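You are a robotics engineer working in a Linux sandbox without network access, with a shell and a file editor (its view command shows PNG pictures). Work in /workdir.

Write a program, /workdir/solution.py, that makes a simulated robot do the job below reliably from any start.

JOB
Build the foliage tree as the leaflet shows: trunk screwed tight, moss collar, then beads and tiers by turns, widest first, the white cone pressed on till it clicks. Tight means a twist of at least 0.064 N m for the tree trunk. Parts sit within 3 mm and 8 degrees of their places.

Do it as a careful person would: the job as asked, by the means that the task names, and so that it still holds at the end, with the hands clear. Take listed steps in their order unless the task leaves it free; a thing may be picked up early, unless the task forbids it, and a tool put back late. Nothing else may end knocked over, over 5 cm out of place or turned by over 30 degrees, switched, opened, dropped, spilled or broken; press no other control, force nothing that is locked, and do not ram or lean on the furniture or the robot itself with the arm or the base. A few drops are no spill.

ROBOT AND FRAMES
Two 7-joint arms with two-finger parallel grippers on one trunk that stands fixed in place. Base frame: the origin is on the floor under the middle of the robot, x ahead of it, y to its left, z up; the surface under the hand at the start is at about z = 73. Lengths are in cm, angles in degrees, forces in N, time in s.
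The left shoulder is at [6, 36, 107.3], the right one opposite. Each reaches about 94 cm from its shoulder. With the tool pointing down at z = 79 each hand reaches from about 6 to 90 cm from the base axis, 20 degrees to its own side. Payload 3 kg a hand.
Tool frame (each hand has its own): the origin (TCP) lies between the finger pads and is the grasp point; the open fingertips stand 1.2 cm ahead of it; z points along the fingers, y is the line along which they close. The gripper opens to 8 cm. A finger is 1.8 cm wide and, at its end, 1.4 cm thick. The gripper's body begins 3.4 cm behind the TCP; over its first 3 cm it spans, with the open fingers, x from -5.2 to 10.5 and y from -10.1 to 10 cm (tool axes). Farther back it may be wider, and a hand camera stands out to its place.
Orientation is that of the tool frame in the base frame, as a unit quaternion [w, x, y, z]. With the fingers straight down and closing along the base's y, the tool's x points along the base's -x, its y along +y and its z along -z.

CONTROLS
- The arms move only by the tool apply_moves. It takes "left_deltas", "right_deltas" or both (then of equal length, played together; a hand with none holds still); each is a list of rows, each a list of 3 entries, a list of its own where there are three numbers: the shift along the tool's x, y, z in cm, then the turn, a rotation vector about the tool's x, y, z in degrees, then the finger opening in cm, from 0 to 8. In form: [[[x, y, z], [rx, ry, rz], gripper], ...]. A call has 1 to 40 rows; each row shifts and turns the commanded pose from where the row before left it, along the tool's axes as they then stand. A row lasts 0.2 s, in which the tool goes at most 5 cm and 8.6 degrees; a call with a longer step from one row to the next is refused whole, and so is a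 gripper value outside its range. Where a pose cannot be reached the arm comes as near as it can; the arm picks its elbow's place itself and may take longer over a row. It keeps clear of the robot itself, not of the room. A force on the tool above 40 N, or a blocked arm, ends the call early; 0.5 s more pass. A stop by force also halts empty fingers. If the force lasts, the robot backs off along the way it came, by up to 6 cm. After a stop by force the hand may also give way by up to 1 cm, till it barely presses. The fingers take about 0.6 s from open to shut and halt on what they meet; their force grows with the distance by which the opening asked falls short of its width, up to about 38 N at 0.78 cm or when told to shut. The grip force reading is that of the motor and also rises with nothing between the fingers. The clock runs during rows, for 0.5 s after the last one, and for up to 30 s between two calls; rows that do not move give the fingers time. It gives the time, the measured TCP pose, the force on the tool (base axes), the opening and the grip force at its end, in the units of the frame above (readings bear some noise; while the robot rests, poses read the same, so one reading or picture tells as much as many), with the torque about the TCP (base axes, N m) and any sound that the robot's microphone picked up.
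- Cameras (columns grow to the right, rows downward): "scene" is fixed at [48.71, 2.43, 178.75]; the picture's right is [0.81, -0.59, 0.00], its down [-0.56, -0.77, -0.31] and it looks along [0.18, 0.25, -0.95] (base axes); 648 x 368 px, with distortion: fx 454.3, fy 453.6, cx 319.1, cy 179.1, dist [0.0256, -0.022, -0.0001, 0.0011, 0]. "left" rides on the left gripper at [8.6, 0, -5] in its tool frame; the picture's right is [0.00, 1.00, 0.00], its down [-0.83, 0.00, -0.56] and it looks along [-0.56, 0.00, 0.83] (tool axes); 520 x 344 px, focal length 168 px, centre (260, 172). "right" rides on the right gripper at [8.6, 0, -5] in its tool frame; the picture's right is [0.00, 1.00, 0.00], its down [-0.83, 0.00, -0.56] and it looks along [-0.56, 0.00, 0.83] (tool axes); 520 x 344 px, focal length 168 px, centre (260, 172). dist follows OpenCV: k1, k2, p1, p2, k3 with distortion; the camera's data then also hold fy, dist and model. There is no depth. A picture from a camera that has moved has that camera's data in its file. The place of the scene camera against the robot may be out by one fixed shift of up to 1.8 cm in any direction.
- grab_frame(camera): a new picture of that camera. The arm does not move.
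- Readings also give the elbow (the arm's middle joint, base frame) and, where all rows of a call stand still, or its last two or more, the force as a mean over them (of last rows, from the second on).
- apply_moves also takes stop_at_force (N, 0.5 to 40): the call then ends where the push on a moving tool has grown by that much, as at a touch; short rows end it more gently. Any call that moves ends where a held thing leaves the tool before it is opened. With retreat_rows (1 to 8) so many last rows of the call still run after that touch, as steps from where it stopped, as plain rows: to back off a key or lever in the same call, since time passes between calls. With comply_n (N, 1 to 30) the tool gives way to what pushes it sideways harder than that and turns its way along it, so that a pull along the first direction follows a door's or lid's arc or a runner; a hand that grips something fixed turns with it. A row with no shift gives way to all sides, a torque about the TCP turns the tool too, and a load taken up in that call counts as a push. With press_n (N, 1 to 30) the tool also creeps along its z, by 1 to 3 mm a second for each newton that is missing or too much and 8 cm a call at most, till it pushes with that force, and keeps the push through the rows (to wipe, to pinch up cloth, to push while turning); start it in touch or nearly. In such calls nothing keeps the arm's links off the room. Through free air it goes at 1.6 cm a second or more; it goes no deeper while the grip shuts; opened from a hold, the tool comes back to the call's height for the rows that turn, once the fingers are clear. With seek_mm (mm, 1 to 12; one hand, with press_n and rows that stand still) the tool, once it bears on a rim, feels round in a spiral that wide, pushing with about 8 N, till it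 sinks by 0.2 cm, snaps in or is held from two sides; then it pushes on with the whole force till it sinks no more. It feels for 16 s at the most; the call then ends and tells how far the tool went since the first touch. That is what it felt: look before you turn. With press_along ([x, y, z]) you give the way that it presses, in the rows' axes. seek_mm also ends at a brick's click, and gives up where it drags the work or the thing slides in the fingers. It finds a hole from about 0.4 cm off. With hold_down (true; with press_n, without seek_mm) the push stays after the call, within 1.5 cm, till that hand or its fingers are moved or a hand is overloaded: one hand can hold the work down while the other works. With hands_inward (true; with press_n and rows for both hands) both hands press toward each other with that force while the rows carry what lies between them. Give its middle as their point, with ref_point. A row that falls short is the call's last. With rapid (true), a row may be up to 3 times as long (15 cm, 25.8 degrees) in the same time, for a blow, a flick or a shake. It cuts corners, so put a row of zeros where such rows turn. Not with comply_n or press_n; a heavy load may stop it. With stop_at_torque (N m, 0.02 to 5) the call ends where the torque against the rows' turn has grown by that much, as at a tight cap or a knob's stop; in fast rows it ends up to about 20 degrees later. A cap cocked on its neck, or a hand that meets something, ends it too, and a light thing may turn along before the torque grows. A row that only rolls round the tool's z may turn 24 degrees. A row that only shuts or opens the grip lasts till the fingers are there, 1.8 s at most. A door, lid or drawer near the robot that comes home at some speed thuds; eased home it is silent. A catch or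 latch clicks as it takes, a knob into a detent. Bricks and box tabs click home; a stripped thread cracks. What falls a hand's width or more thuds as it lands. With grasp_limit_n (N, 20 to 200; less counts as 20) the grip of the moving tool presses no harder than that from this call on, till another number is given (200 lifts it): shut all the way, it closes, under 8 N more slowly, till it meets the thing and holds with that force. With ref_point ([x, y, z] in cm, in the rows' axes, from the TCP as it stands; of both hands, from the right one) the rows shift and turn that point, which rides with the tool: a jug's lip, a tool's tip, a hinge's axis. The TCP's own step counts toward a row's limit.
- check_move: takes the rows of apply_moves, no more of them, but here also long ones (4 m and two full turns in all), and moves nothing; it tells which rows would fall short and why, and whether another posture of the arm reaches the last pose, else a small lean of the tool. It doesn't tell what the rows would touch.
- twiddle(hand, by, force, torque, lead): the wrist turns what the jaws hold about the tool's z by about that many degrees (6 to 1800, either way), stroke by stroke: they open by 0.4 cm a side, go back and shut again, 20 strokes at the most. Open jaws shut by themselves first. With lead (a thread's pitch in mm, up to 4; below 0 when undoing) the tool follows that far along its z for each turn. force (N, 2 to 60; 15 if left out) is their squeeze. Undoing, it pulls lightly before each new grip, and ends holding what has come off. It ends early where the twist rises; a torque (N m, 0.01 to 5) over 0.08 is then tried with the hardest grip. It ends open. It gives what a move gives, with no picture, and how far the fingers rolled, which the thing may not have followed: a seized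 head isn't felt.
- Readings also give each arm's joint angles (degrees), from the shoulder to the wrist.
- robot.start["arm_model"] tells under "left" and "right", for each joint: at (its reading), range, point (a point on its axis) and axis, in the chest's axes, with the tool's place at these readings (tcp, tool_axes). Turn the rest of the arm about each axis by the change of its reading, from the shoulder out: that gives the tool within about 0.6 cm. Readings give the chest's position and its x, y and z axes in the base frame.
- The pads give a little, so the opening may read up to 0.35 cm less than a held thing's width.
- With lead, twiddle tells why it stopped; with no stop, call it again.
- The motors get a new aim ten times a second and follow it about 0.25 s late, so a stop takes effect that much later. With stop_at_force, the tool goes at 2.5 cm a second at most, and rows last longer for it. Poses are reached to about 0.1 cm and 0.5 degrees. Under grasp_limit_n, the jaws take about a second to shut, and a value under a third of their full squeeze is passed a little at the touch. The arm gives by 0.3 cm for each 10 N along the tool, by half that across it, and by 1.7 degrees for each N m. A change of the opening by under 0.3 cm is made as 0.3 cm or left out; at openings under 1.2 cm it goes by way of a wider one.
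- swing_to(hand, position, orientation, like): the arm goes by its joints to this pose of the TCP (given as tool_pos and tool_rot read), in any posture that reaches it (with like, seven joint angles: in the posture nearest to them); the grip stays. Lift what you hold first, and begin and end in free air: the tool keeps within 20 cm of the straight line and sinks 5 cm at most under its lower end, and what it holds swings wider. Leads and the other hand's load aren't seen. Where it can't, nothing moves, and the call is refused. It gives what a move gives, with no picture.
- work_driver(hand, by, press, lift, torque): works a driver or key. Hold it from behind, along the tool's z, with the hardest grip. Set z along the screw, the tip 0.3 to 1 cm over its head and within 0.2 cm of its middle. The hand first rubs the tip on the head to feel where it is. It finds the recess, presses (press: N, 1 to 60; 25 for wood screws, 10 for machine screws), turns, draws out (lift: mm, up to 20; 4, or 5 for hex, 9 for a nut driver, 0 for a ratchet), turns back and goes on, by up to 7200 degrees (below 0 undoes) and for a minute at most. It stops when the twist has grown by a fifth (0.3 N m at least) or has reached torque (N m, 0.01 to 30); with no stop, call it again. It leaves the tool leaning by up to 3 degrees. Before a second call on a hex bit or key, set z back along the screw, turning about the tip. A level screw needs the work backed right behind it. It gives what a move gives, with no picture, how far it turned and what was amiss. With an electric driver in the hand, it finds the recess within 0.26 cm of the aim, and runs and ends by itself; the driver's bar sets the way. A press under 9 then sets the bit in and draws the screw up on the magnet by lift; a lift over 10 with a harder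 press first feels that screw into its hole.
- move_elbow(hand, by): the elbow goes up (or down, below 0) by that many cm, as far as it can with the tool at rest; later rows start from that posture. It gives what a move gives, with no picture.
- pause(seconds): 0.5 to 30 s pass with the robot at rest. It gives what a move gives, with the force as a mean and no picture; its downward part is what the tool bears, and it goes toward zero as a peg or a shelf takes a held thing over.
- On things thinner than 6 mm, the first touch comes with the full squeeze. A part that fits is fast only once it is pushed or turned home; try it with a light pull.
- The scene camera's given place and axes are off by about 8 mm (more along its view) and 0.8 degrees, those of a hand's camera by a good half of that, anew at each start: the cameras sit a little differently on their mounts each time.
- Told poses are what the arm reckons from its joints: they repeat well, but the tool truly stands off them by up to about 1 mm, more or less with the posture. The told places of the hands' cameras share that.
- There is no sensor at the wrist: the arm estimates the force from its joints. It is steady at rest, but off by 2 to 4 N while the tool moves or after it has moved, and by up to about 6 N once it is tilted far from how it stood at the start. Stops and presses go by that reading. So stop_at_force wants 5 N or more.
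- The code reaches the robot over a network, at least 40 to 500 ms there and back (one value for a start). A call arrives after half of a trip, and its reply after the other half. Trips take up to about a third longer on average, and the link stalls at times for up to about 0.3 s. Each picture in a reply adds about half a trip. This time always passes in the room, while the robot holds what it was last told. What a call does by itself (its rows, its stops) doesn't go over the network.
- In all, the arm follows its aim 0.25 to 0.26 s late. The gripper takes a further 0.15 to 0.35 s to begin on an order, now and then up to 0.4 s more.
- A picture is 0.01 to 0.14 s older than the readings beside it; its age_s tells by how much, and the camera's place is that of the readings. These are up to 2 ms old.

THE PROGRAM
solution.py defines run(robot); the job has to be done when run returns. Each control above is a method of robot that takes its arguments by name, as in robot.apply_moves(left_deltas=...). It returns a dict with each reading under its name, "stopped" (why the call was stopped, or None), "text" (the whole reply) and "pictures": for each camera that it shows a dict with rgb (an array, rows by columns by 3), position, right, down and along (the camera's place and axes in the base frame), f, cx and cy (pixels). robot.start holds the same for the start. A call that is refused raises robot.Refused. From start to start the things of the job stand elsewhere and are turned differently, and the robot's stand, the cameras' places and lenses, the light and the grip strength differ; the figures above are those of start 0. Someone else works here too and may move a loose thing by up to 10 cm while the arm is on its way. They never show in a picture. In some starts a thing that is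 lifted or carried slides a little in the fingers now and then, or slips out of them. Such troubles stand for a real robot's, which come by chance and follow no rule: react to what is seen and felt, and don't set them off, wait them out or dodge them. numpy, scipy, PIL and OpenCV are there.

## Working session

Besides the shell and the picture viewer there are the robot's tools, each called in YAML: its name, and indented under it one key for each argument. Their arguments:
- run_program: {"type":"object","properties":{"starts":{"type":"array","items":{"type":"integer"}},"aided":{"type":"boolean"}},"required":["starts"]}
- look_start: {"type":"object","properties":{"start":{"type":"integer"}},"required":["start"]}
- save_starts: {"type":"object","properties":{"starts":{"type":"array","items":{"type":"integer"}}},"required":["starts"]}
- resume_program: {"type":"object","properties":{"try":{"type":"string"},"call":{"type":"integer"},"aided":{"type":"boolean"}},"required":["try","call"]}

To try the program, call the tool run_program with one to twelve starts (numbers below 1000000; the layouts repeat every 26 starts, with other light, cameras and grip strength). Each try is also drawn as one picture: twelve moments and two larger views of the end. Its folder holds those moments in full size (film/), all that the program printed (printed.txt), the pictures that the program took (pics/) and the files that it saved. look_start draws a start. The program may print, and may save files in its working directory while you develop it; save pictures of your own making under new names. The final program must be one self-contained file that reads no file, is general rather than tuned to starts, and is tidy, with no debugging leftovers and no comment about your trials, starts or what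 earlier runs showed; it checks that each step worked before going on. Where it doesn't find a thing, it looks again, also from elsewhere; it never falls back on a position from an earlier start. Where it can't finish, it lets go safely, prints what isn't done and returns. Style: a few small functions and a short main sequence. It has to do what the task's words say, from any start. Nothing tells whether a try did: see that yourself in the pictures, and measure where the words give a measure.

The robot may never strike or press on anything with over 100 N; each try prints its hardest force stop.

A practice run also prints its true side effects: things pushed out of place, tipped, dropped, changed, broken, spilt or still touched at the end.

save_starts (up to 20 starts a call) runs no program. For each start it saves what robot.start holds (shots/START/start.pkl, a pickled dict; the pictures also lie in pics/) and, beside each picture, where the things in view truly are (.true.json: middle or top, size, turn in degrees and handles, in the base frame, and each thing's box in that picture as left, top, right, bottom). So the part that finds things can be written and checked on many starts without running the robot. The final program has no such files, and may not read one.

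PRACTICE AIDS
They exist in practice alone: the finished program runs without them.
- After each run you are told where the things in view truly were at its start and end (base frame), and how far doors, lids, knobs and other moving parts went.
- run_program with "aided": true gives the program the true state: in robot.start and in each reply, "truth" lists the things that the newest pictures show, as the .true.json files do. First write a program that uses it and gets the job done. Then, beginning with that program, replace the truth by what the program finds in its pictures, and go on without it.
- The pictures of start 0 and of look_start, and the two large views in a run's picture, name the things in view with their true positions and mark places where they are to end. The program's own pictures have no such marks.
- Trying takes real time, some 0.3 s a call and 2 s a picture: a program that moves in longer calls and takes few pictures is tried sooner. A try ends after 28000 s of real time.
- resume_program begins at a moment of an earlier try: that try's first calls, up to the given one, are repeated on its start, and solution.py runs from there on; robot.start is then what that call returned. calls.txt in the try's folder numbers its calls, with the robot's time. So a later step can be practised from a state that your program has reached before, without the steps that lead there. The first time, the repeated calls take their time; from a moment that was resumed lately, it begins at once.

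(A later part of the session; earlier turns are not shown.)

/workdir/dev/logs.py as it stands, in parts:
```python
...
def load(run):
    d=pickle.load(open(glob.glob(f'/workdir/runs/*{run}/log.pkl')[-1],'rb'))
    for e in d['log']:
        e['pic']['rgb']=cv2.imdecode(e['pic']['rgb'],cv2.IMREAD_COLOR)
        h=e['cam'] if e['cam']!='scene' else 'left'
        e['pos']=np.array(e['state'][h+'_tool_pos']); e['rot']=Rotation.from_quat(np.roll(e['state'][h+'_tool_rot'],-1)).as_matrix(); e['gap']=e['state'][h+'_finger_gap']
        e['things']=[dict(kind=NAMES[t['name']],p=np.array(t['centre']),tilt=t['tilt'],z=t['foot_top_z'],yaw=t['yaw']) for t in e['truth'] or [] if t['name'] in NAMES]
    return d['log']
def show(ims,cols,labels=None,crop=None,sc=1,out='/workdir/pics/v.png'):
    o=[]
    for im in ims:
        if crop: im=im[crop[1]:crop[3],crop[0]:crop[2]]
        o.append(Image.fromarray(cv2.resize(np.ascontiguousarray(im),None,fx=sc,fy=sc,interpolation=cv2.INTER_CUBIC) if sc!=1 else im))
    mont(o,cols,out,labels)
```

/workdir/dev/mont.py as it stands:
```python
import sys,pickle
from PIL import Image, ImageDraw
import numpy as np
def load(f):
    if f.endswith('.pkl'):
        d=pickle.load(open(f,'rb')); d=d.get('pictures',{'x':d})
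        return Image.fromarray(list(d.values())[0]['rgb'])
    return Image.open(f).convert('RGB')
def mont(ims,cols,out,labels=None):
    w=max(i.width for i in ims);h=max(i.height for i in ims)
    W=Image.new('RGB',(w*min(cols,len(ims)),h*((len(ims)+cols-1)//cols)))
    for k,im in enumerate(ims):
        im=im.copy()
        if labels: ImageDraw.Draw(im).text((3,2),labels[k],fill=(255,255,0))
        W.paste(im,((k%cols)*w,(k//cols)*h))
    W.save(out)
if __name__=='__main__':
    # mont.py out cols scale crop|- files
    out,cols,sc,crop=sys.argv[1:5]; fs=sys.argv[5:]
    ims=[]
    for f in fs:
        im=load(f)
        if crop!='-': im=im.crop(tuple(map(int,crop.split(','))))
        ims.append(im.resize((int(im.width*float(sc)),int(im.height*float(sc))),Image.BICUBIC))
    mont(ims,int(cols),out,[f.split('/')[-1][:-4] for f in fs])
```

run_program:
  starts: [101,102,103,104,105,106,107,108,109,110,111,112]
  aided: true

```text
start 101: the program ran to its end; ended at 164 s after 105 calls; force stops 0; side effects: none; picture: runs/011_start101/film.png
truly, at the start (base frame, cm): moss collar middle [67.2, 40.0, 74.6], turned -90.0 degrees; spacer bead middle [79.7, 33.3, 74.7], turned -90.0 degrees; widest tier middle [82.7, 58.0, 75.2], turned -90.0 degrees; spacer bead middle [79.6, 27.5, 74.7], turned -90.0 degrees; wide tier middle [83.7, -3.5, 74.9], turned -90.0 degrees; spacer bead middle [79.7, 21.7, 74.7], turned -90.0 degrees; middle tier middle [81.7, 11.3, 75.2], turned -90.0 degrees; spacer bead middle [70.2, 9.0, 74.7], turned -90.0 degrees; narrow tier middle [79.7, 42.7, 74.9], turned -90.0 degrees; spacer bead middle [72.3, 3.0, 74.7], turned -90.0 degrees; narrowest tier middle [69.2, 50.0, 75.2], turned -90.0 degrees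; tree trunk middle [67.7, 16.0, 81.7], turned -90.0 degrees; white cone topper middle [85.4, 30.5, 76.2], turned -90.0 degrees; concrete tree base middle [67.7, 27.5, 76.8], turned -90.0 degrees
truly, at the end (base frame, cm): moss collar middle [67.2, 40.0, 74.6], turned -90.0 degrees; spacer bead middle [79.7, 33.3, 74.7], turned -90.0 degrees; widest tier middle [82.7, 58.0, 75.2], turned -90.0 degrees; spacer bead middle [79.6, 27.5, 74.7], turned -90.0 degrees; wide tier middle [83.7, -3.5, 74.9], turned -90.0 degrees; spacer bead middle [79.7, 21.7, 74.7], turned -90.0 degrees; middle tier middle [81.7, 11.3, 75.2], turned -90.0 degrees; spacer bead middle [70.2, 9.0, 74.7], turned -90.0 degrees; narrow tier middle [79.7, 42.7, 74.9], turned -90.0 degrees; spacer bead middle [72.3, 3.0, 74.7], turned -90.0 degrees; narrowest tier middle [69.2, 50.0, 75.2], turned -90.0 degrees; tree trunk middle [67.7, 16.0, 81.7], turned -90.0 degrees; white cone topper middle [85.4, 30.5, 76.2], turned -90.0 degrees; concrete tree base middle [67.7, 27.5, 76.8], turned -90.0 degrees; tree board middle [76.2, 27.5, 75.0], turned -90.0 degrees

start 102: the program ran to its end; ended at 146 s after 105 calls; force stops 0; side effects: none; picture: runs/011_start102/film.png
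truly, at the start (base frame, cm): moss collar middle [67.2, 40.0, 74.6], turned -90.0 degrees; spacer bead middle [79.7, 33.3, 74.7], turned -90.0 degrees; widest tier middle [82.7, 58.0, 75.2], turned -90.0 degrees; spacer bead middle [79.6, 27.5, 74.7], turned -90.0 degrees; wide tier middle [83.7, -3.5, 74.9], turned -90.0 degrees; spacer bead middle [79.7, 21.7, 74.7], turned -90.0 degrees; middle tier middle [81.7, 11.3, 75.2], turned -90.0 degrees; spacer bead middle [70.2, 9.0, 74.7], turned -90.0 degrees; narrow tier middle [79.7, 42.7, 74.9], turned -90.0 degrees; spacer bead middle [72.3, 3.0, 74.7], turned -90.0 degrees; narrowest tier middle [69.2, 50.0, 75.2], turned -90.0 degrees; tree trunk middle [67.7, 16.0, 81.7], turned -90.0 degrees; white cone topper middle [85.4, 30.5, 76.2], turned -90.0 degrees; concrete tree base middle [67.7, 27.5, 76.8], turned -90.0 degrees
truly, at the end (base frame, cm): moss collar middle [67.2, 40.0, 74.6], turned -90.0 degrees; spacer bead middle [79.7, 33.3, 74.7], turned -90.0 degrees; widest tier middle [82.7, 58.0, 75.2], turned -90.0 degrees; spacer bead middle [79.6, 27.5, 74.7], turned -90.0 degrees; wide tier middle [83.7, -3.5, 74.9], turned -90.0 degrees; spacer bead middle [79.7, 21.7, 74.7], turned -90.0 degrees; middle tier middle [81.7, 11.3, 75.2], turned -90.0 degrees; spacer bead middle [70.2, 9.0, 74.7], turned -90.0 degrees; narrow tier middle [79.7, 42.7, 74.9], turned -90.0 degrees; spacer bead middle [72.3, 3.0, 74.7], turned -90.0 degrees; narrowest tier middle [69.2, 50.0, 75.2], turned -90.0 degrees; tree trunk middle [67.7, 16.0, 81.7], turned -90.0 degrees; white cone topper middle [85.4, 30.5, 76.2], turned -90.0 degrees; concrete tree base middle [67.7, 27.5, 76.8], turned -90.0 degrees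; tree board middle [76.2, 27.5, 75.0], turned -90.0 degrees

start 103: the program ran to its end; ended at 139 s after 105 calls; force stops 0; side effects: none; picture: runs/011_start103/film.png
truly, at the start (base frame, cm): moss collar middle [67.2, 40.0, 74.6], turned -90.0 degrees; spacer bead middle [79.7, 33.3, 74.7], turned -90.0 degrees; widest tier middle [82.7, 58.0, 75.2], turned -90.0 degrees; spacer bead middle [79.6, 27.5, 74.7], turned -90.0 degrees; wide tier middle [83.7, -3.5, 74.9], turned -90.0 degrees; spacer bead middle [79.7, 21.7, 74.7], turned -90.0 degrees; middle tier middle [81.7, 11.3, 75.2], turned -90.0 degrees; spacer bead middle [70.2, 9.0, 74.7], turned -90.0 degrees; narrow tier middle [79.7, 42.7, 74.9], turned -90.0 degrees; spacer bead middle [72.3, 3.0, 74.7], turned -90.0 degrees; narrowest tier middle [69.2, 50.0, 75.2], turned -90.0 degrees; tree trunk middle [67.7, 16.0, 81.7], turned -90.0 degrees; white cone topper middle [85.4, 30.5, 76.2], turned -90.0 degrees; concrete tree base middle [67.7, 27.5, 76.8], turned -90.0 degrees; tree board middle [76.2, 27.5, 75.0], turned -90.0 degrees
truly, at the end (base frame, cm): moss collar middle [67.2, 40.0, 74.6], turned -90.0 degrees; spacer bead middle [79.7, 33.3, 74.7], turned -90.0 degrees; widest tier middle [82.7, 58.0, 75.2], turned -90.0 degrees; spacer bead middle [79.6, 27.5, 74.7], turned -90.0 degrees; wide tier middle [83.7, -3.5, 74.9], turned -90.0 degrees; spacer bead middle [79.7, 21.7, 74.7], turned -90.0 degrees; middle tier middle [81.7, 11.3, 75.2], turned -90.0 degrees; spacer bead middle [70.2, 9.0, 74.7], turned -90.0 degrees; narrow tier middle [79.7, 42.7, 74.9], turned -90.0 degrees; spacer bead middle [72.3, 3.0, 74.7], turned -90.0 degrees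; narrowest tier middle [69.2, 50.0, 75.2], turned -90.0 degrees; tree trunk middle [67.7, 16.0, 81.7], turned -90.0 degrees; white cone topper middle [85.4, 30.5, 76.2], turned -90.0 degrees; concrete tree base middle [67.7, 27.5, 76.8], turned -90.0 degrees; tree board middle [76.2, 27.5, 75.0], turned -90.0 degrees

start 104: the program ran to its end; ended at 172 s after 105 calls; force stops 0; side effects: none; picture: runs/011_start104/film.png
truly, at the start (base frame, cm): moss collar middle [67.2, 40.0, 74.6], turned -90.0 degrees; spacer bead middle [79.7, 33.3, 74.7], turned -90.0 degrees; widest tier middle [82.7, 58.0, 75.2], turned -90.0 degrees; spacer bead middle [79.6, 27.5, 74.7], turned -90.0 degrees; wide tier middle [83.7, -3.5, 74.9], turned -90.0 degrees; spacer bead middle [79.7, 21.7, 74.7], turned -90.0 degrees; middle tier middle [81.7, 11.3, 75.2], turned -90.0 degrees; spacer bead middle [70.2, 9.0, 74.7], turned -90.0 degrees; narrow tier middle [79.7, 42.7, 74.9], turned -90.0 degrees; spacer bead middle [72.3, 3.0, 74.7], turned -90.0 degrees; narrowest tier middle [69.2, 50.0, 75.2], turned -90.0 degrees; tree trunk middle [67.7, 16.0, 81.7], turned -90.0 degrees; white cone topper middle [85.4, 30.5, 76.2], turned -90.0 degrees; concrete tree base middle [67.7, 27.5, 76.8], turned -90.0 degrees
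truly, at the end (base frame, cm): moss collar middle [67.2, 40.0, 74.6], turned -90.0 degrees; spacer bead middle [79.7, 33.3, 74.7], turned -90.0 degrees; widest tier middle [82.7, 58.0, 75.2], turned -90.0 degrees; spacer bead middle [79.6, 27.5, 74.7], turned -90.0 degrees; wide tier middle [83.7, -3.5, 74.9], turned -90.0 degrees; spacer bead middle [79.7, 21.7, 74.7], turned -90.0 degrees; middle tier middle [81.7, 11.3, 75.2], turned -90.0 degrees; spacer bead middle [70.2, 9.0, 74.7], turned -90.0 degrees; narrow tier middle [79.7, 42.7, 74.9], turned -90.0 degrees; spacer bead middle [72.3, 3.0, 74.7], turned -90.0 degrees; narrowest tier middle [69.2, 50.0, 75.2], turned -90.0 degrees; tree trunk middle [67.7, 16.0, 81.7], turned -90.0 degrees; white cone topper middle [85.4, 30.5, 76.2], turned -90.0 degrees; concrete tree base middle [67.7, 27.5, 76.8], turned -90.0 degrees; tree board middle [76.2, 27.5, 75.0], turned -90.0 degrees

start 105: the program ran to its end; ended at 144 s after 105 calls; force stops 0; side effects: none; picture: runs/011_start105/film.png
truly, at the start (base frame, cm): moss collar middle [67.2, 40.0, 74.6], turned -90.0 degrees; spacer bead middle [79.7, 33.3, 74.7], turned -90.0 degrees; widest tier middle [82.7, 58.0, 75.2], turned -90.0 degrees; spacer bead middle [79.6, 27.5, 74.7], turned -90.0 degrees; wide tier middle [83.7, -3.5, 74.9], turned -90.0 degrees; spacer bead middle [79.7, 21.7, 74.7], turned -90.0 degrees; middle tier middle [81.7, 11.3, 75.2], turned -90.0 degrees; spacer bead middle [70.2, 9.0, 74.7], turned -90.0 degrees; narrow tier middle [79.7, 42.7, 74.9], turned -90.0 degrees; spacer bead middle [72.3, 3.0, 74.7], turned -90.0 degrees; narrowest tier middle [69.2, 50.0, 75.2], turned -90.0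 degrees; tree trunk middle [67.7, 16.0, 81.7], turned -90.0 degrees; white cone topper middle [85.4, 30.5, 76.2], turned -90.0 degrees; concrete tree base middle [67.7, 27.5, 76.8], turned -90.0 degrees
truly, at the end (base frame, cm): moss collar middle [67.2, 40.0, 74.6], turned -90.0 degrees; spacer bead middle [79.7, 33.3, 74.7], turned -90.0 degrees; widest tier middle [82.7, 58.0, 75.2], turned -90.0 degrees; spacer bead middle [79.6, 27.5, 74.7], turned -90.0 degrees; wide tier middle [83.7, -3.5, 74.9], turned -90.0 degrees; spacer bead middle [79.7, 21.7, 74.7], turned -90.0 degrees; middle tier middle [81.7, 11.3, 75.2], turned -90.0 degrees; spacer bead middle [70.2, 9.0, 74.7], turned -90.0 degrees; narrow tier middle [79.7, 42.7, 74.9], turned -90.0 degrees; spacer bead middle [72.3, 3.0, 74.7], turned -90.0 degrees; narrowest tier middle [69.2, 50.0, 75.2], turned -90.0 degrees; tree trunk middle [67.7, 16.0, 81.7], turned -90.0 degrees; white cone topper middle [85.4, 30.5, 76.2], turned -90.0 degrees; concrete tree base middle [67.7, 27.5, 76.8], turned -90.0 degrees; tree board middle [76.2, 27.5, 75.0], turned -90.0 degrees

start 106: the program ran to its end; ended at 149 s after 105 calls; force stops 0; side effects: none; picture: runs/011_start106/film.png
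truly, at the start (base frame, cm): moss collar middle [67.2, 40.0, 74.6], turned -90.0 degrees; spacer bead middle [79.7, 33.3, 74.7], turned -90.0 degrees; widest tier middle [82.7, 58.0, 75.2], turned -90.0 degrees; spacer bead middle [79.6, 27.5, 74.7], turned -90.0 degrees; wide tier middle [83.7, -3.5, 74.9], turned -90.0 degrees; spacer bead middle [79.7, 21.7, 74.7], turned -90.0 degrees; middle tier middle [81.7, 11.3, 75.2], turned -90.0 degrees; spacer bead middle [70.2, 9.0, 74.7], turned -90.0 degrees; narrow tier middle [79.7, 42.7, 74.9], turned -90.0 degrees; spacer bead middle [72.3, 3.0, 74.7], turned -90.0 degrees; narrowest tier middle [69.2, 50.0, 75.2], turned -90.0 degrees; tree trunk middle [67.7, 16.0, 81.7], turned -90.0 degrees; white cone topper middle [85.4, 30.5, 76.2], turned -90.0 degrees; concrete tree base middle [67.7, 27.5, 76.8], turned -90.0 degrees
truly, at the end (base frame, cm): moss collar middle [67.2, 40.0, 74.6], turned -90.0 degrees; spacer bead middle [79.7, 33.3, 74.7], turned -90.0 degrees; widest tier middle [82.7, 58.0, 75.2], turned -90.0 degrees; spacer bead middle [79.6, 27.5, 74.7], turned -90.0 degrees; wide tier middle [83.7, -3.5, 74.9], turned -90.0 degrees; spacer bead middle [79.7, 21.7, 74.7], turned -90.0 degrees; middle tier middle [81.7, 11.3, 75.2], turned -90.0 degrees; spacer bead middle [70.2, 9.0, 74.7], turned -90.0 degrees; narrow tier middle [79.7, 42.7, 74.9], turned -90.0 degrees; spacer bead middle [72.3, 3.0, 74.7], turned -90.0 degrees; narrowest tier middle [69.2, 50.0, 75.2], turned -90.0 degrees; tree trunk middle [67.7, 16.0, 81.7], turned -90.0 degrees; white cone topper middle [85.4, 30.5, 76.2], turned -90.0 degrees; concrete tree base middle [67.7, 27.5, 76.8], turned -90.0 degrees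; tree board middle [76.2, 27.5, 75.0], turned -90.0 degrees

start 107: the program ran to its end; ended at 144 s after 105 calls; force stops 0; side effects: none; picture: runs/011_start107/film.png
truly, at the start (base frame, cm): moss collar middle [67.2, 40.0, 74.6], turned -90.0 degrees; spacer bead middle [79.7, 33.3, 74.7], turned -90.0 degrees; widest tier middle [82.7, 58.0, 75.2], turned -90.0 degrees; spacer bead middle [79.6, 27.5, 74.7], turned -90.0 degrees; wide tier middle [83.7, -3.5, 74.9], turned -90.0 degrees; spacer bead middle [79.7, 21.7, 74.7], turned -90.0 degrees; middle tier middle [81.7, 11.3, 75.2], turned -90.0 degrees; spacer bead middle [70.2, 9.0, 74.7], turned -90.0 degrees; narrow tier middle [79.7, 42.7, 74.9], turned -90.0 degrees; spacer bead middle [72.3, 3.0, 74.7], turned -90.0 degrees; narrowest tier middle [69.2, 50.0, 75.2], turned -90.0 degrees; tree trunk middle [67.7, 16.0, 81.7], turned -90.0 degrees; white cone topper middle [85.4, 30.5, 76.2], turned -90.0 degrees; concrete tree base middle [67.7, 27.5, 76.8], turned -90.0 degrees
truly, at the end (base frame, cm): moss collar middle [67.2, 40.0, 74.6], turned -90.0 degrees; spacer bead middle [79.7, 33.3, 74.7], turned -90.0 degrees; widest tier middle [82.7, 58.0, 75.2], turned -90.0 degrees; spacer bead middle [79.6, 27.5, 74.7], turned -90.0 degrees; wide tier middle [83.7, -3.5, 74.9], turned -90.0 degrees; spacer bead middle [79.7, 21.7, 74.7], turned -90.0 degrees; middle tier middle [81.7, 11.3, 75.2], turned -90.0 degrees; spacer bead middle [70.2, 9.0, 74.7], turned -90.0 degrees; narrow tier middle [79.7, 42.7, 74.9], turned -90.0 degrees; spacer bead middle [72.3, 3.0, 74.7], turned -90.0 degrees; narrowest tier middle [69.2, 50.0, 75.2], turned -90.0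 degrees; tree trunk middle [67.7, 16.0, 81.7], turned -90.0 degrees; white cone topper middle [85.4, 30.5, 76.2], turned -90.0 degrees; concrete tree base middle [67.7, 27.5, 76.8], turned -90.0 degrees; tree board middle [76.2, 27.5, 75.0], turned -90.0 degrees; tree leaflet middle [104.3, 28.9, 86.3], turned -90.0 degrees

start 108: the program ran to its end; ended at 172 s after 105 calls; force stops 0; side effects: none; picture: runs/011_start108/film.png
truly, at the start (base frame, cm): moss collar middle [67.2, 40.0, 74.6], turned -90.0 degrees; spacer bead middle [79.7, 33.3, 74.7], turned -90.0 degrees; widest tier middle [82.7, 58.0, 75.2], turned -90.0 degrees; spacer bead middle [79.6, 27.5, 74.7], turned -90.0 degrees; wide tier middle [83.7, -3.5, 74.9], turned -90.0 degrees; spacer bead middle [79.7, 21.7, 74.7], turned -90.0 degrees; middle tier middle [81.7, 11.3, 75.2], turned -90.0 degrees; spacer bead middle [70.2, 9.0, 74.7], turned -90.0 degrees; narrow tier middle [79.7, 42.7, 74.9], turned -90.0 degrees; spacer bead middle [72.3, 3.0, 74.7], turned -90.0 degrees; narrowest tier middle [69.2, 50.0, 75.2], turned -90.0 degrees; tree trunk middle [67.7, 16.0, 81.7], turned -90.0 degrees; white cone topper middle [85.4, 30.5, 76.2], turned -90.0 degrees; concrete tree base middle [67.7, 27.5, 76.8], turned -90.0 degrees; tree board middle [76.2, 27.5, 75.0], turned -90.0 degrees
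truly, at the end (base frame, cm): moss collar middle [67.2, 40.0, 74.6], turned -90.0 degrees; spacer bead middle [79.7, 33.3, 74.7], turned -90.0 degrees; widest tier middle [82.7, 58.0, 75.2], turned -90.0 degrees; spacer bead middle [79.6, 27.5, 74.7], turned -90.0 degrees; wide tier middle [83.7, -3.5, 74.9], turned -90.0 degrees; spacer bead middle [79.7, 21.7, 74.7], turned -90.0 degrees; middle tier middle [81.7, 11.3, 75.2], turned -90.0 degrees; spacer bead middle [70.2, 9.0, 74.7], turned -90.0 degrees; narrow tier middle [79.7, 42.7, 74.9], turned -90.0 degrees; spacer bead middle [72.3, 3.0, 74.7], turned -90.0 degrees; narrowest tier middle [69.2, 50.0, 75.2], turned -90.0 degrees; tree trunk middle [67.7, 16.0, 81.7], turned -90.0 degrees; white cone topper middle [85.4, 30.5, 76.2], turned -90.0 degrees; concrete tree base middle [67.7, 27.5, 76.8], turned -90.0 degrees; tree board middle [76.2, 27.5, 75.0], turned -90.0 degrees

start 109: the program ran to its end; ended at 145 s after 105 calls; force stops 0; side effects: none; picture: runs/011_start109/film.png
truly, at the start (base frame, cm): moss collar middle [67.2, 40.0, 74.6], turned -90.0 degrees; spacer bead middle [79.7, 33.3, 74.7], turned -90.0 degrees; widest tier middle [82.7, 58.0, 75.2], turned -90.0 degrees; spacer bead middle [79.6, 27.5, 74.7], turned -90.0 degrees; wide tier middle [83.7, -3.5, 74.9], turned -90.0 degrees; spacer bead middle [79.7, 21.7, 74.7], turned -90.0 degrees; middle tier middle [81.7, 11.3, 75.2], turned -90.0 degrees; spacer bead middle [70.2, 9.0, 74.7], turned -90.0 degrees; narrow tier middle [79.7, 42.7, 74.9], turned -90.0 degrees; spacer bead middle [72.3, 3.0, 74.7], turned -90.0 degrees; narrowest tier middle [69.2, 50.0, 75.2], turned -90.0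 degrees; tree trunk middle [67.7, 16.0, 81.7], turned -90.0 degrees; white cone topper middle [85.4, 30.5, 76.2], turned -90.0 degrees; concrete tree base middle [67.7, 27.5, 76.8], turned -90.0 degrees
truly, at the end (base frame, cm): moss collar middle [67.2, 40.0, 74.6], turned -90.0 degrees; spacer bead middle [79.7, 33.3, 74.7], turned -90.0 degrees; widest tier middle [82.7, 58.0, 75.2], turned -90.0 degrees; spacer bead middle [79.6, 27.5, 74.7], turned -90.0 degrees; wide tier middle [83.7, -3.5, 74.9], turned -90.0 degrees; spacer bead middle [72.8, 17.9, 74.7], turned -85.0 degrees; middle tier middle [81.7, 11.3, 75.2], turned -90.0 degrees; spacer bead middle [70.2, 9.0, 74.7], turned -90.0 degrees; narrow tier middle [79.7, 42.7, 74.9], turned -90.0 degrees; spacer bead middle [72.3, 3.0, 74.7], turned -90.0 degrees; narrowest tier middle [69.2, 50.0, 75.2], turned -90.0 degrees; tree trunk middle [67.7, 16.0, 81.7], turned -90.0 degrees; white cone topper middle [85.4, 30.5, 76.2], turned -90.0 degrees; concrete tree base middle [67.7, 27.5, 76.8], turned -90.0 degrees; tree board middle [76.2, 27.5, 75.0], turned -90.0 degrees; tree leaflet middle [104.3, 28.9, 86.3], turned -90.0 degrees

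start 110: the program ran to its end; ended at 144 s after 105 calls; force stops 0; side effects: none; picture: runs/011_start110/film.png
truly, at the start (base frame, cm): moss collar middle [67.2, 40.0, 74.6], turned -90.0 degrees; spacer bead middle [79.7, 33.3, 74.7], turned -90.0 degrees; widest tier middle [82.7, 58.0, 75.2], turned -90.0 degrees; spacer bead middle [79.6, 27.5, 74.7], turned -90.0 degrees; wide tier middle [83.7, -3.5, 74.9], turned -90.0 degrees; spacer bead middle [79.7, 21.7, 74.7], turned -90.0 degrees; middle tier middle [81.7, 11.3, 75.2], turned -90.0 degrees; spacer bead middle [70.2, 9.0, 74.7], turned -90.0 degrees; narrow tier middle [79.7, 42.7, 74.9], turned -90.0 degrees; spacer bead middle [72.3, 3.0, 74.7], turned -90.0 degrees; narrowest tier middle [69.2, 50.0, 75.2], turned -90.0 degrees; tree trunk middle [67.7, 16.0, 81.7], turned -90.0 degrees; white cone topper middle [85.4, 30.5, 76.2], turned -90.0 degrees; concrete tree base middle [67.7, 27.5, 76.8], turned -90.0 degrees; tree board middle [76.2, 27.5, 75.0], turned -90.0 degrees
truly, at the end (base frame, cm): moss collar middle [71.9, 43.2, 74.6], turned -89.0 degrees; spacer bead middle [79.7, 33.3, 74.7], turned -90.0 degrees; widest tier middle [82.7, 58.0, 75.2], turned -90.0 degrees; spacer bead middle [79.6, 27.5, 74.7], turned -90.0 degrees; wide tier middle [83.7, -3.5, 74.9], turned -90.0 degrees; spacer bead middle [79.7, 21.7, 74.7], turned -90.0 degrees; middle tier middle [81.7, 11.3, 75.2], turned -90.0 degrees; spacer bead middle [70.2, 9.0, 74.7], turned -90.0 degrees; narrow tier middle [79.7, 42.7, 74.9], turned -90.0 degrees; spacer bead middle [72.3, 3.0, 74.7], turned -90.0 degrees; narrowest tier middle [69.2, 50.0, 75.2], turned -90.0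 degrees; tree trunk middle [67.7, 16.0, 81.7], turned -90.0 degrees; white cone topper middle [85.4, 30.5, 76.2], turned -90.0 degrees; concrete tree base middle [67.7, 27.5, 76.8], turned -90.0 degrees; tree board middle [76.2, 27.5, 75.0], turned -90.0 degrees

start 111: the program ran to its end; ended at 160 s after 105 calls; force stops 0; side effects: none; picture: runs/011_start111/film.png
truly, at the start (base frame, cm): moss collar middle [67.2, 40.0, 74.6], turned -90.0 degrees; spacer bead middle [79.7, 33.3, 74.7], turned -90.0 degrees; widest tier middle [82.7, 58.0, 75.2], turned -90.0 degrees; spacer bead middle [79.6, 27.5, 74.7], turned -90.0 degrees; wide tier middle [83.7, -3.5, 74.9], turned -90.0 degrees; spacer bead middle [79.7, 21.7, 74.7], turned -90.0 degrees; middle tier middle [81.7, 11.3, 75.2], turned -90.0 degrees; spacer bead middle [70.2, 9.0, 74.7], turned -90.0 degrees; narrow tier middle [79.7, 42.7, 74.9], turned -90.0 degrees; spacer bead middle [72.3, 3.0, 74.7], turned -90.0 degrees; narrowest tier middle [69.2, 50.0, 75.2], turned -90.0 degrees; tree trunk middle [67.7, 16.0, 81.7], turned -90.0 degrees; white cone topper middle [85.4, 30.5, 76.2], turned -90.0 degrees; concrete tree base middle [67.7, 27.5, 76.8], turned -90.0 degrees
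truly, at the end (base frame, cm): moss collar middle [67.2, 40.0, 74.6], turned -90.0 degrees; spacer bead middle [79.7, 33.3, 74.7], turned -90.0 degrees; widest tier middle [82.7, 58.0, 75.2], turned -90.0 degrees; spacer bead middle [79.6, 27.5, 74.7], turned -90.0 degrees; wide tier middle [83.7, -3.5, 74.9], turned -90.0 degrees; spacer bead middle [79.7, 21.7, 74.7], turned -90.0 degrees; middle tier middle [81.7, 11.3, 75.2], turned -90.0 degrees; spacer bead middle [70.2, 9.0, 74.7], turned -90.0 degrees; narrow tier middle [79.7, 42.7, 74.9], turned -90.0 degrees; spacer bead middle [72.3, 3.0, 74.7], turned -90.0 degrees; narrowest tier middle [69.2, 50.0, 75.2], turned -90.0 degrees; tree trunk middle [67.7, 16.0, 81.7], turned -90.0 degrees; white cone topper middle [85.4, 30.5, 76.2], turned -90.0 degrees; concrete tree base middle [67.7, 27.5, 76.8], turned -90.0 degrees; tree board middle [76.2, 27.5, 75.0], turned -90.0 degrees

start 112: the program ran to its end; ended at 171 s after 105 calls; force stops 0; side effects: none; picture: runs/011_start112/film.png
truly, at the start (base frame, cm): moss collar middle [67.2, 40.0, 74.6], turned -90.0 degrees; spacer bead middle [79.7, 33.3, 74.7], turned -90.0 degrees; widest tier middle [82.7, 58.0, 75.2], turned -90.0 degrees; spacer bead middle [79.6, 27.5, 74.7], turned -90.0 degrees; wide tier middle [83.7, -3.5, 74.9], turned -90.0 degrees; spacer bead middle [79.7, 21.7, 74.7], turned -90.0 degrees; middle tier middle [81.7, 11.3, 75.2], turned -90.0 degrees; spacer bead middle [70.2, 9.0, 74.7], turned -90.0 degrees; narrow tier middle [79.7, 42.7, 74.9], turned -90.0 degrees; spacer bead middle [72.3, 3.0, 74.7], turned -90.0 degrees; narrowest tier middle [69.2, 50.0, 75.2], turned -90.0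 degrees; tree trunk middle [67.7, 16.0, 81.7], turned -90.0 degrees; white cone topper middle [85.4, 30.5, 76.2], turned -90.0 degrees; concrete tree base middle [67.7, 27.5, 76.8], turned -90.0 degrees; tree board middle [76.2, 27.5, 75.0], turned -90.0 degrees
truly, at the end (base frame, cm): moss collar middle [67.2, 40.0, 74.6], turned -90.0 degrees; spacer bead middle [79.7, 33.3, 74.7], turned -90.0 degrees; widest tier middle [82.7, 58.0, 75.2], turned -90.0 degrees; spacer bead middle [79.6, 27.5, 74.7], turned -90.0 degrees; wide tier middle [83.7, -3.5, 74.9], turned -90.0 degrees; spacer bead middle [79.7, 21.7, 74.7], turned -90.0 degrees; middle tier middle [81.7, 11.3, 75.2], turned -90.0 degrees; spacer bead middle [70.2, 9.0, 74.7], turned -90.0 degrees; narrow tier middle [79.7, 42.7, 74.9], turned -90.0 degrees; spacer bead middle [72.3, 3.0, 74.7], turned -90.0 degrees; narrowest tier middle [69.2, 50.0, 75.2], turned -90.0 degrees; tree trunk middle [67.7, 16.0, 81.7], turned -90.0 degrees; white cone topper middle [85.4, 30.5, 76.2], turned -90.0 degrees; concrete tree base middle [67.7, 27.5, 76.8], turned -90.0 degrees; tree board middle [76.2, 27.5, 75.0], turned -90.0 degrees
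```

```bash
cd /workdir/dev && cat > v1.py <<'E'
from logs import *
ims=[];lab=[]
for s in range(101,113):
    L=load(f'011_start{s}')
    e=L[2]; ims.append(e['pic']['rgb']); lab.append(str(s)+' f=%.1f cx=%.1f cy=%.1f'%(e['pic']['f'],e['pic']['cx'],e['pic']['cy']))
show(ims,3,lab,crop=(0,30,520,260))
print([(i,e['tag']) for i,e in enumerate(L)])
E
python v1.py
```

```text
[(0, 'survey'), (1, 'survey'), (2, 'survey'), (3, 'high 0 -30'), (4, 'high 0 0'), (5, 'high -90 0'), (6, 'high -170 0'), (7, 'high -170 30'), (8, 'high -90 0'), (9, 'high 0 0'), (10, 'high 80 0'), (11, 'low 0 -30'), (12, 'low 0 0'), (13, 'low -90 0'), (14, 'low -170 0'), (15, 'low -170 30'), (16, 'low -90 0'), (17, 'low 0 0'), (18, 'low 80 0'), (19, 'hover collar'), (20, 'look collar'), (21, 'hover widest'), (22, 'look widest'), (23, 'hover wide'), (24, 'look wide'), (25, 'hover middle'), (26, 'look middle'), (27, 'hover narrow'), (28, 'look narrow'), (29, 'hover narrowest'), (30, 'look narrowest'), (31, 'hover trunk'), (32, 'look trunk'), (33, 'hover topper'), (34, 'look topper'), (35, 'hover base'), (36, 'look base'), (37, 'hover bead'), (38, 'look bead'), (39, 'hover bead'), (40, 'look bead'), (41, 'hover bead'), (42, 'look bead')]
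```

View /workdir/pics/v.png

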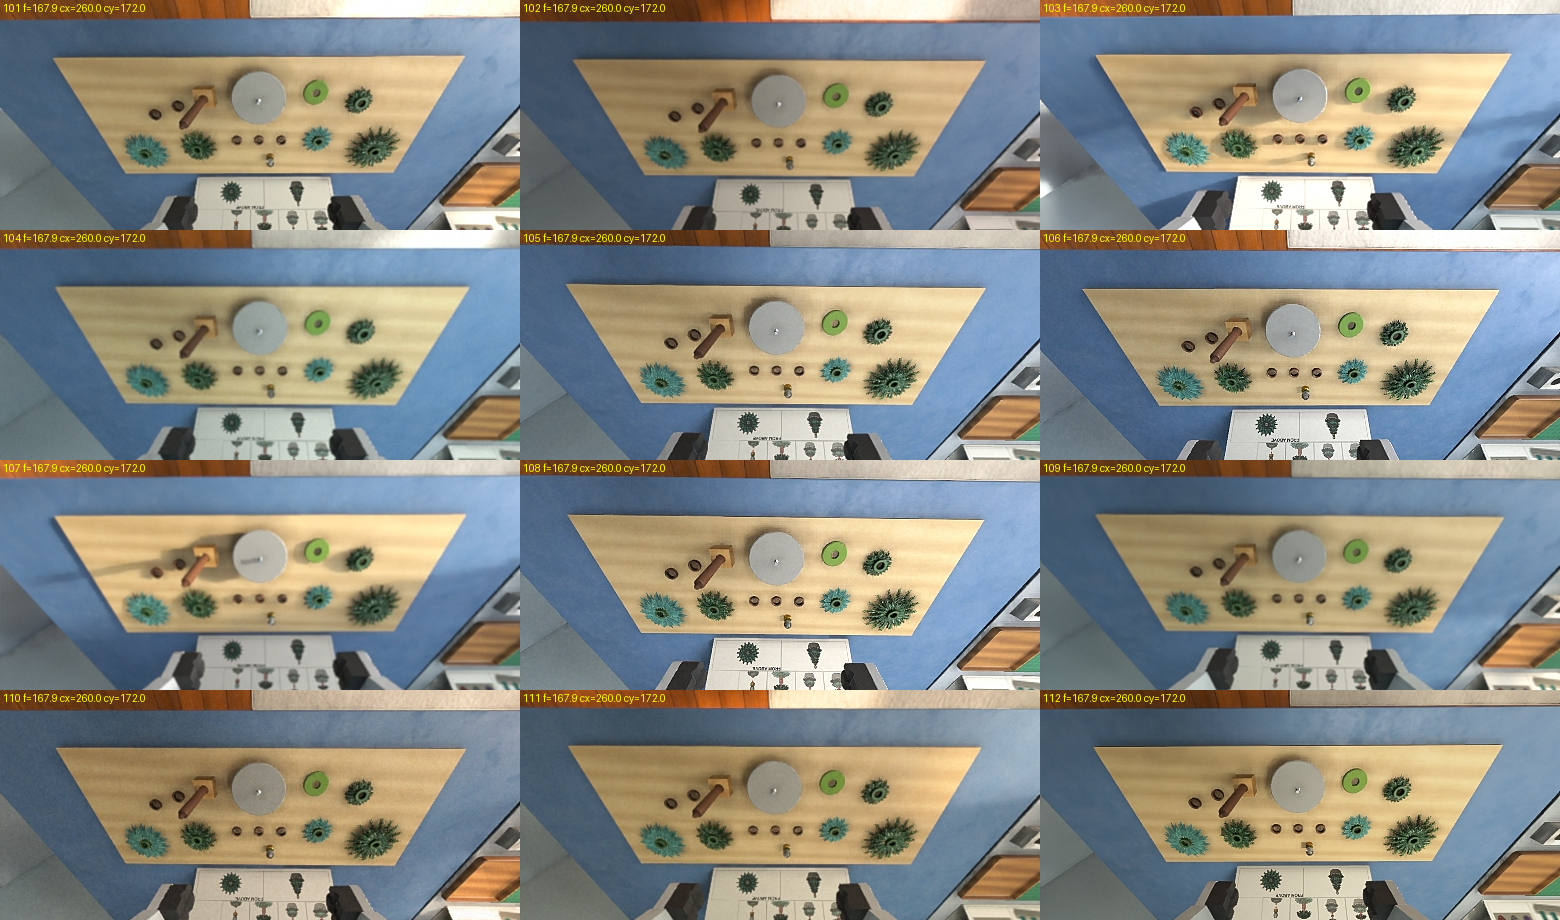

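```bash
cd /workdir/dev && cat > v1.py <<'E'
from logs import *
L=load('011_start107')
idx=[3,5,7,11,12,13,15,31,36]
show([L[i]['pic']['rgb'] for i in idx],3,[L[i]['tag'] for i in idx])
E
python v1.py
```

```text
(no output)
```

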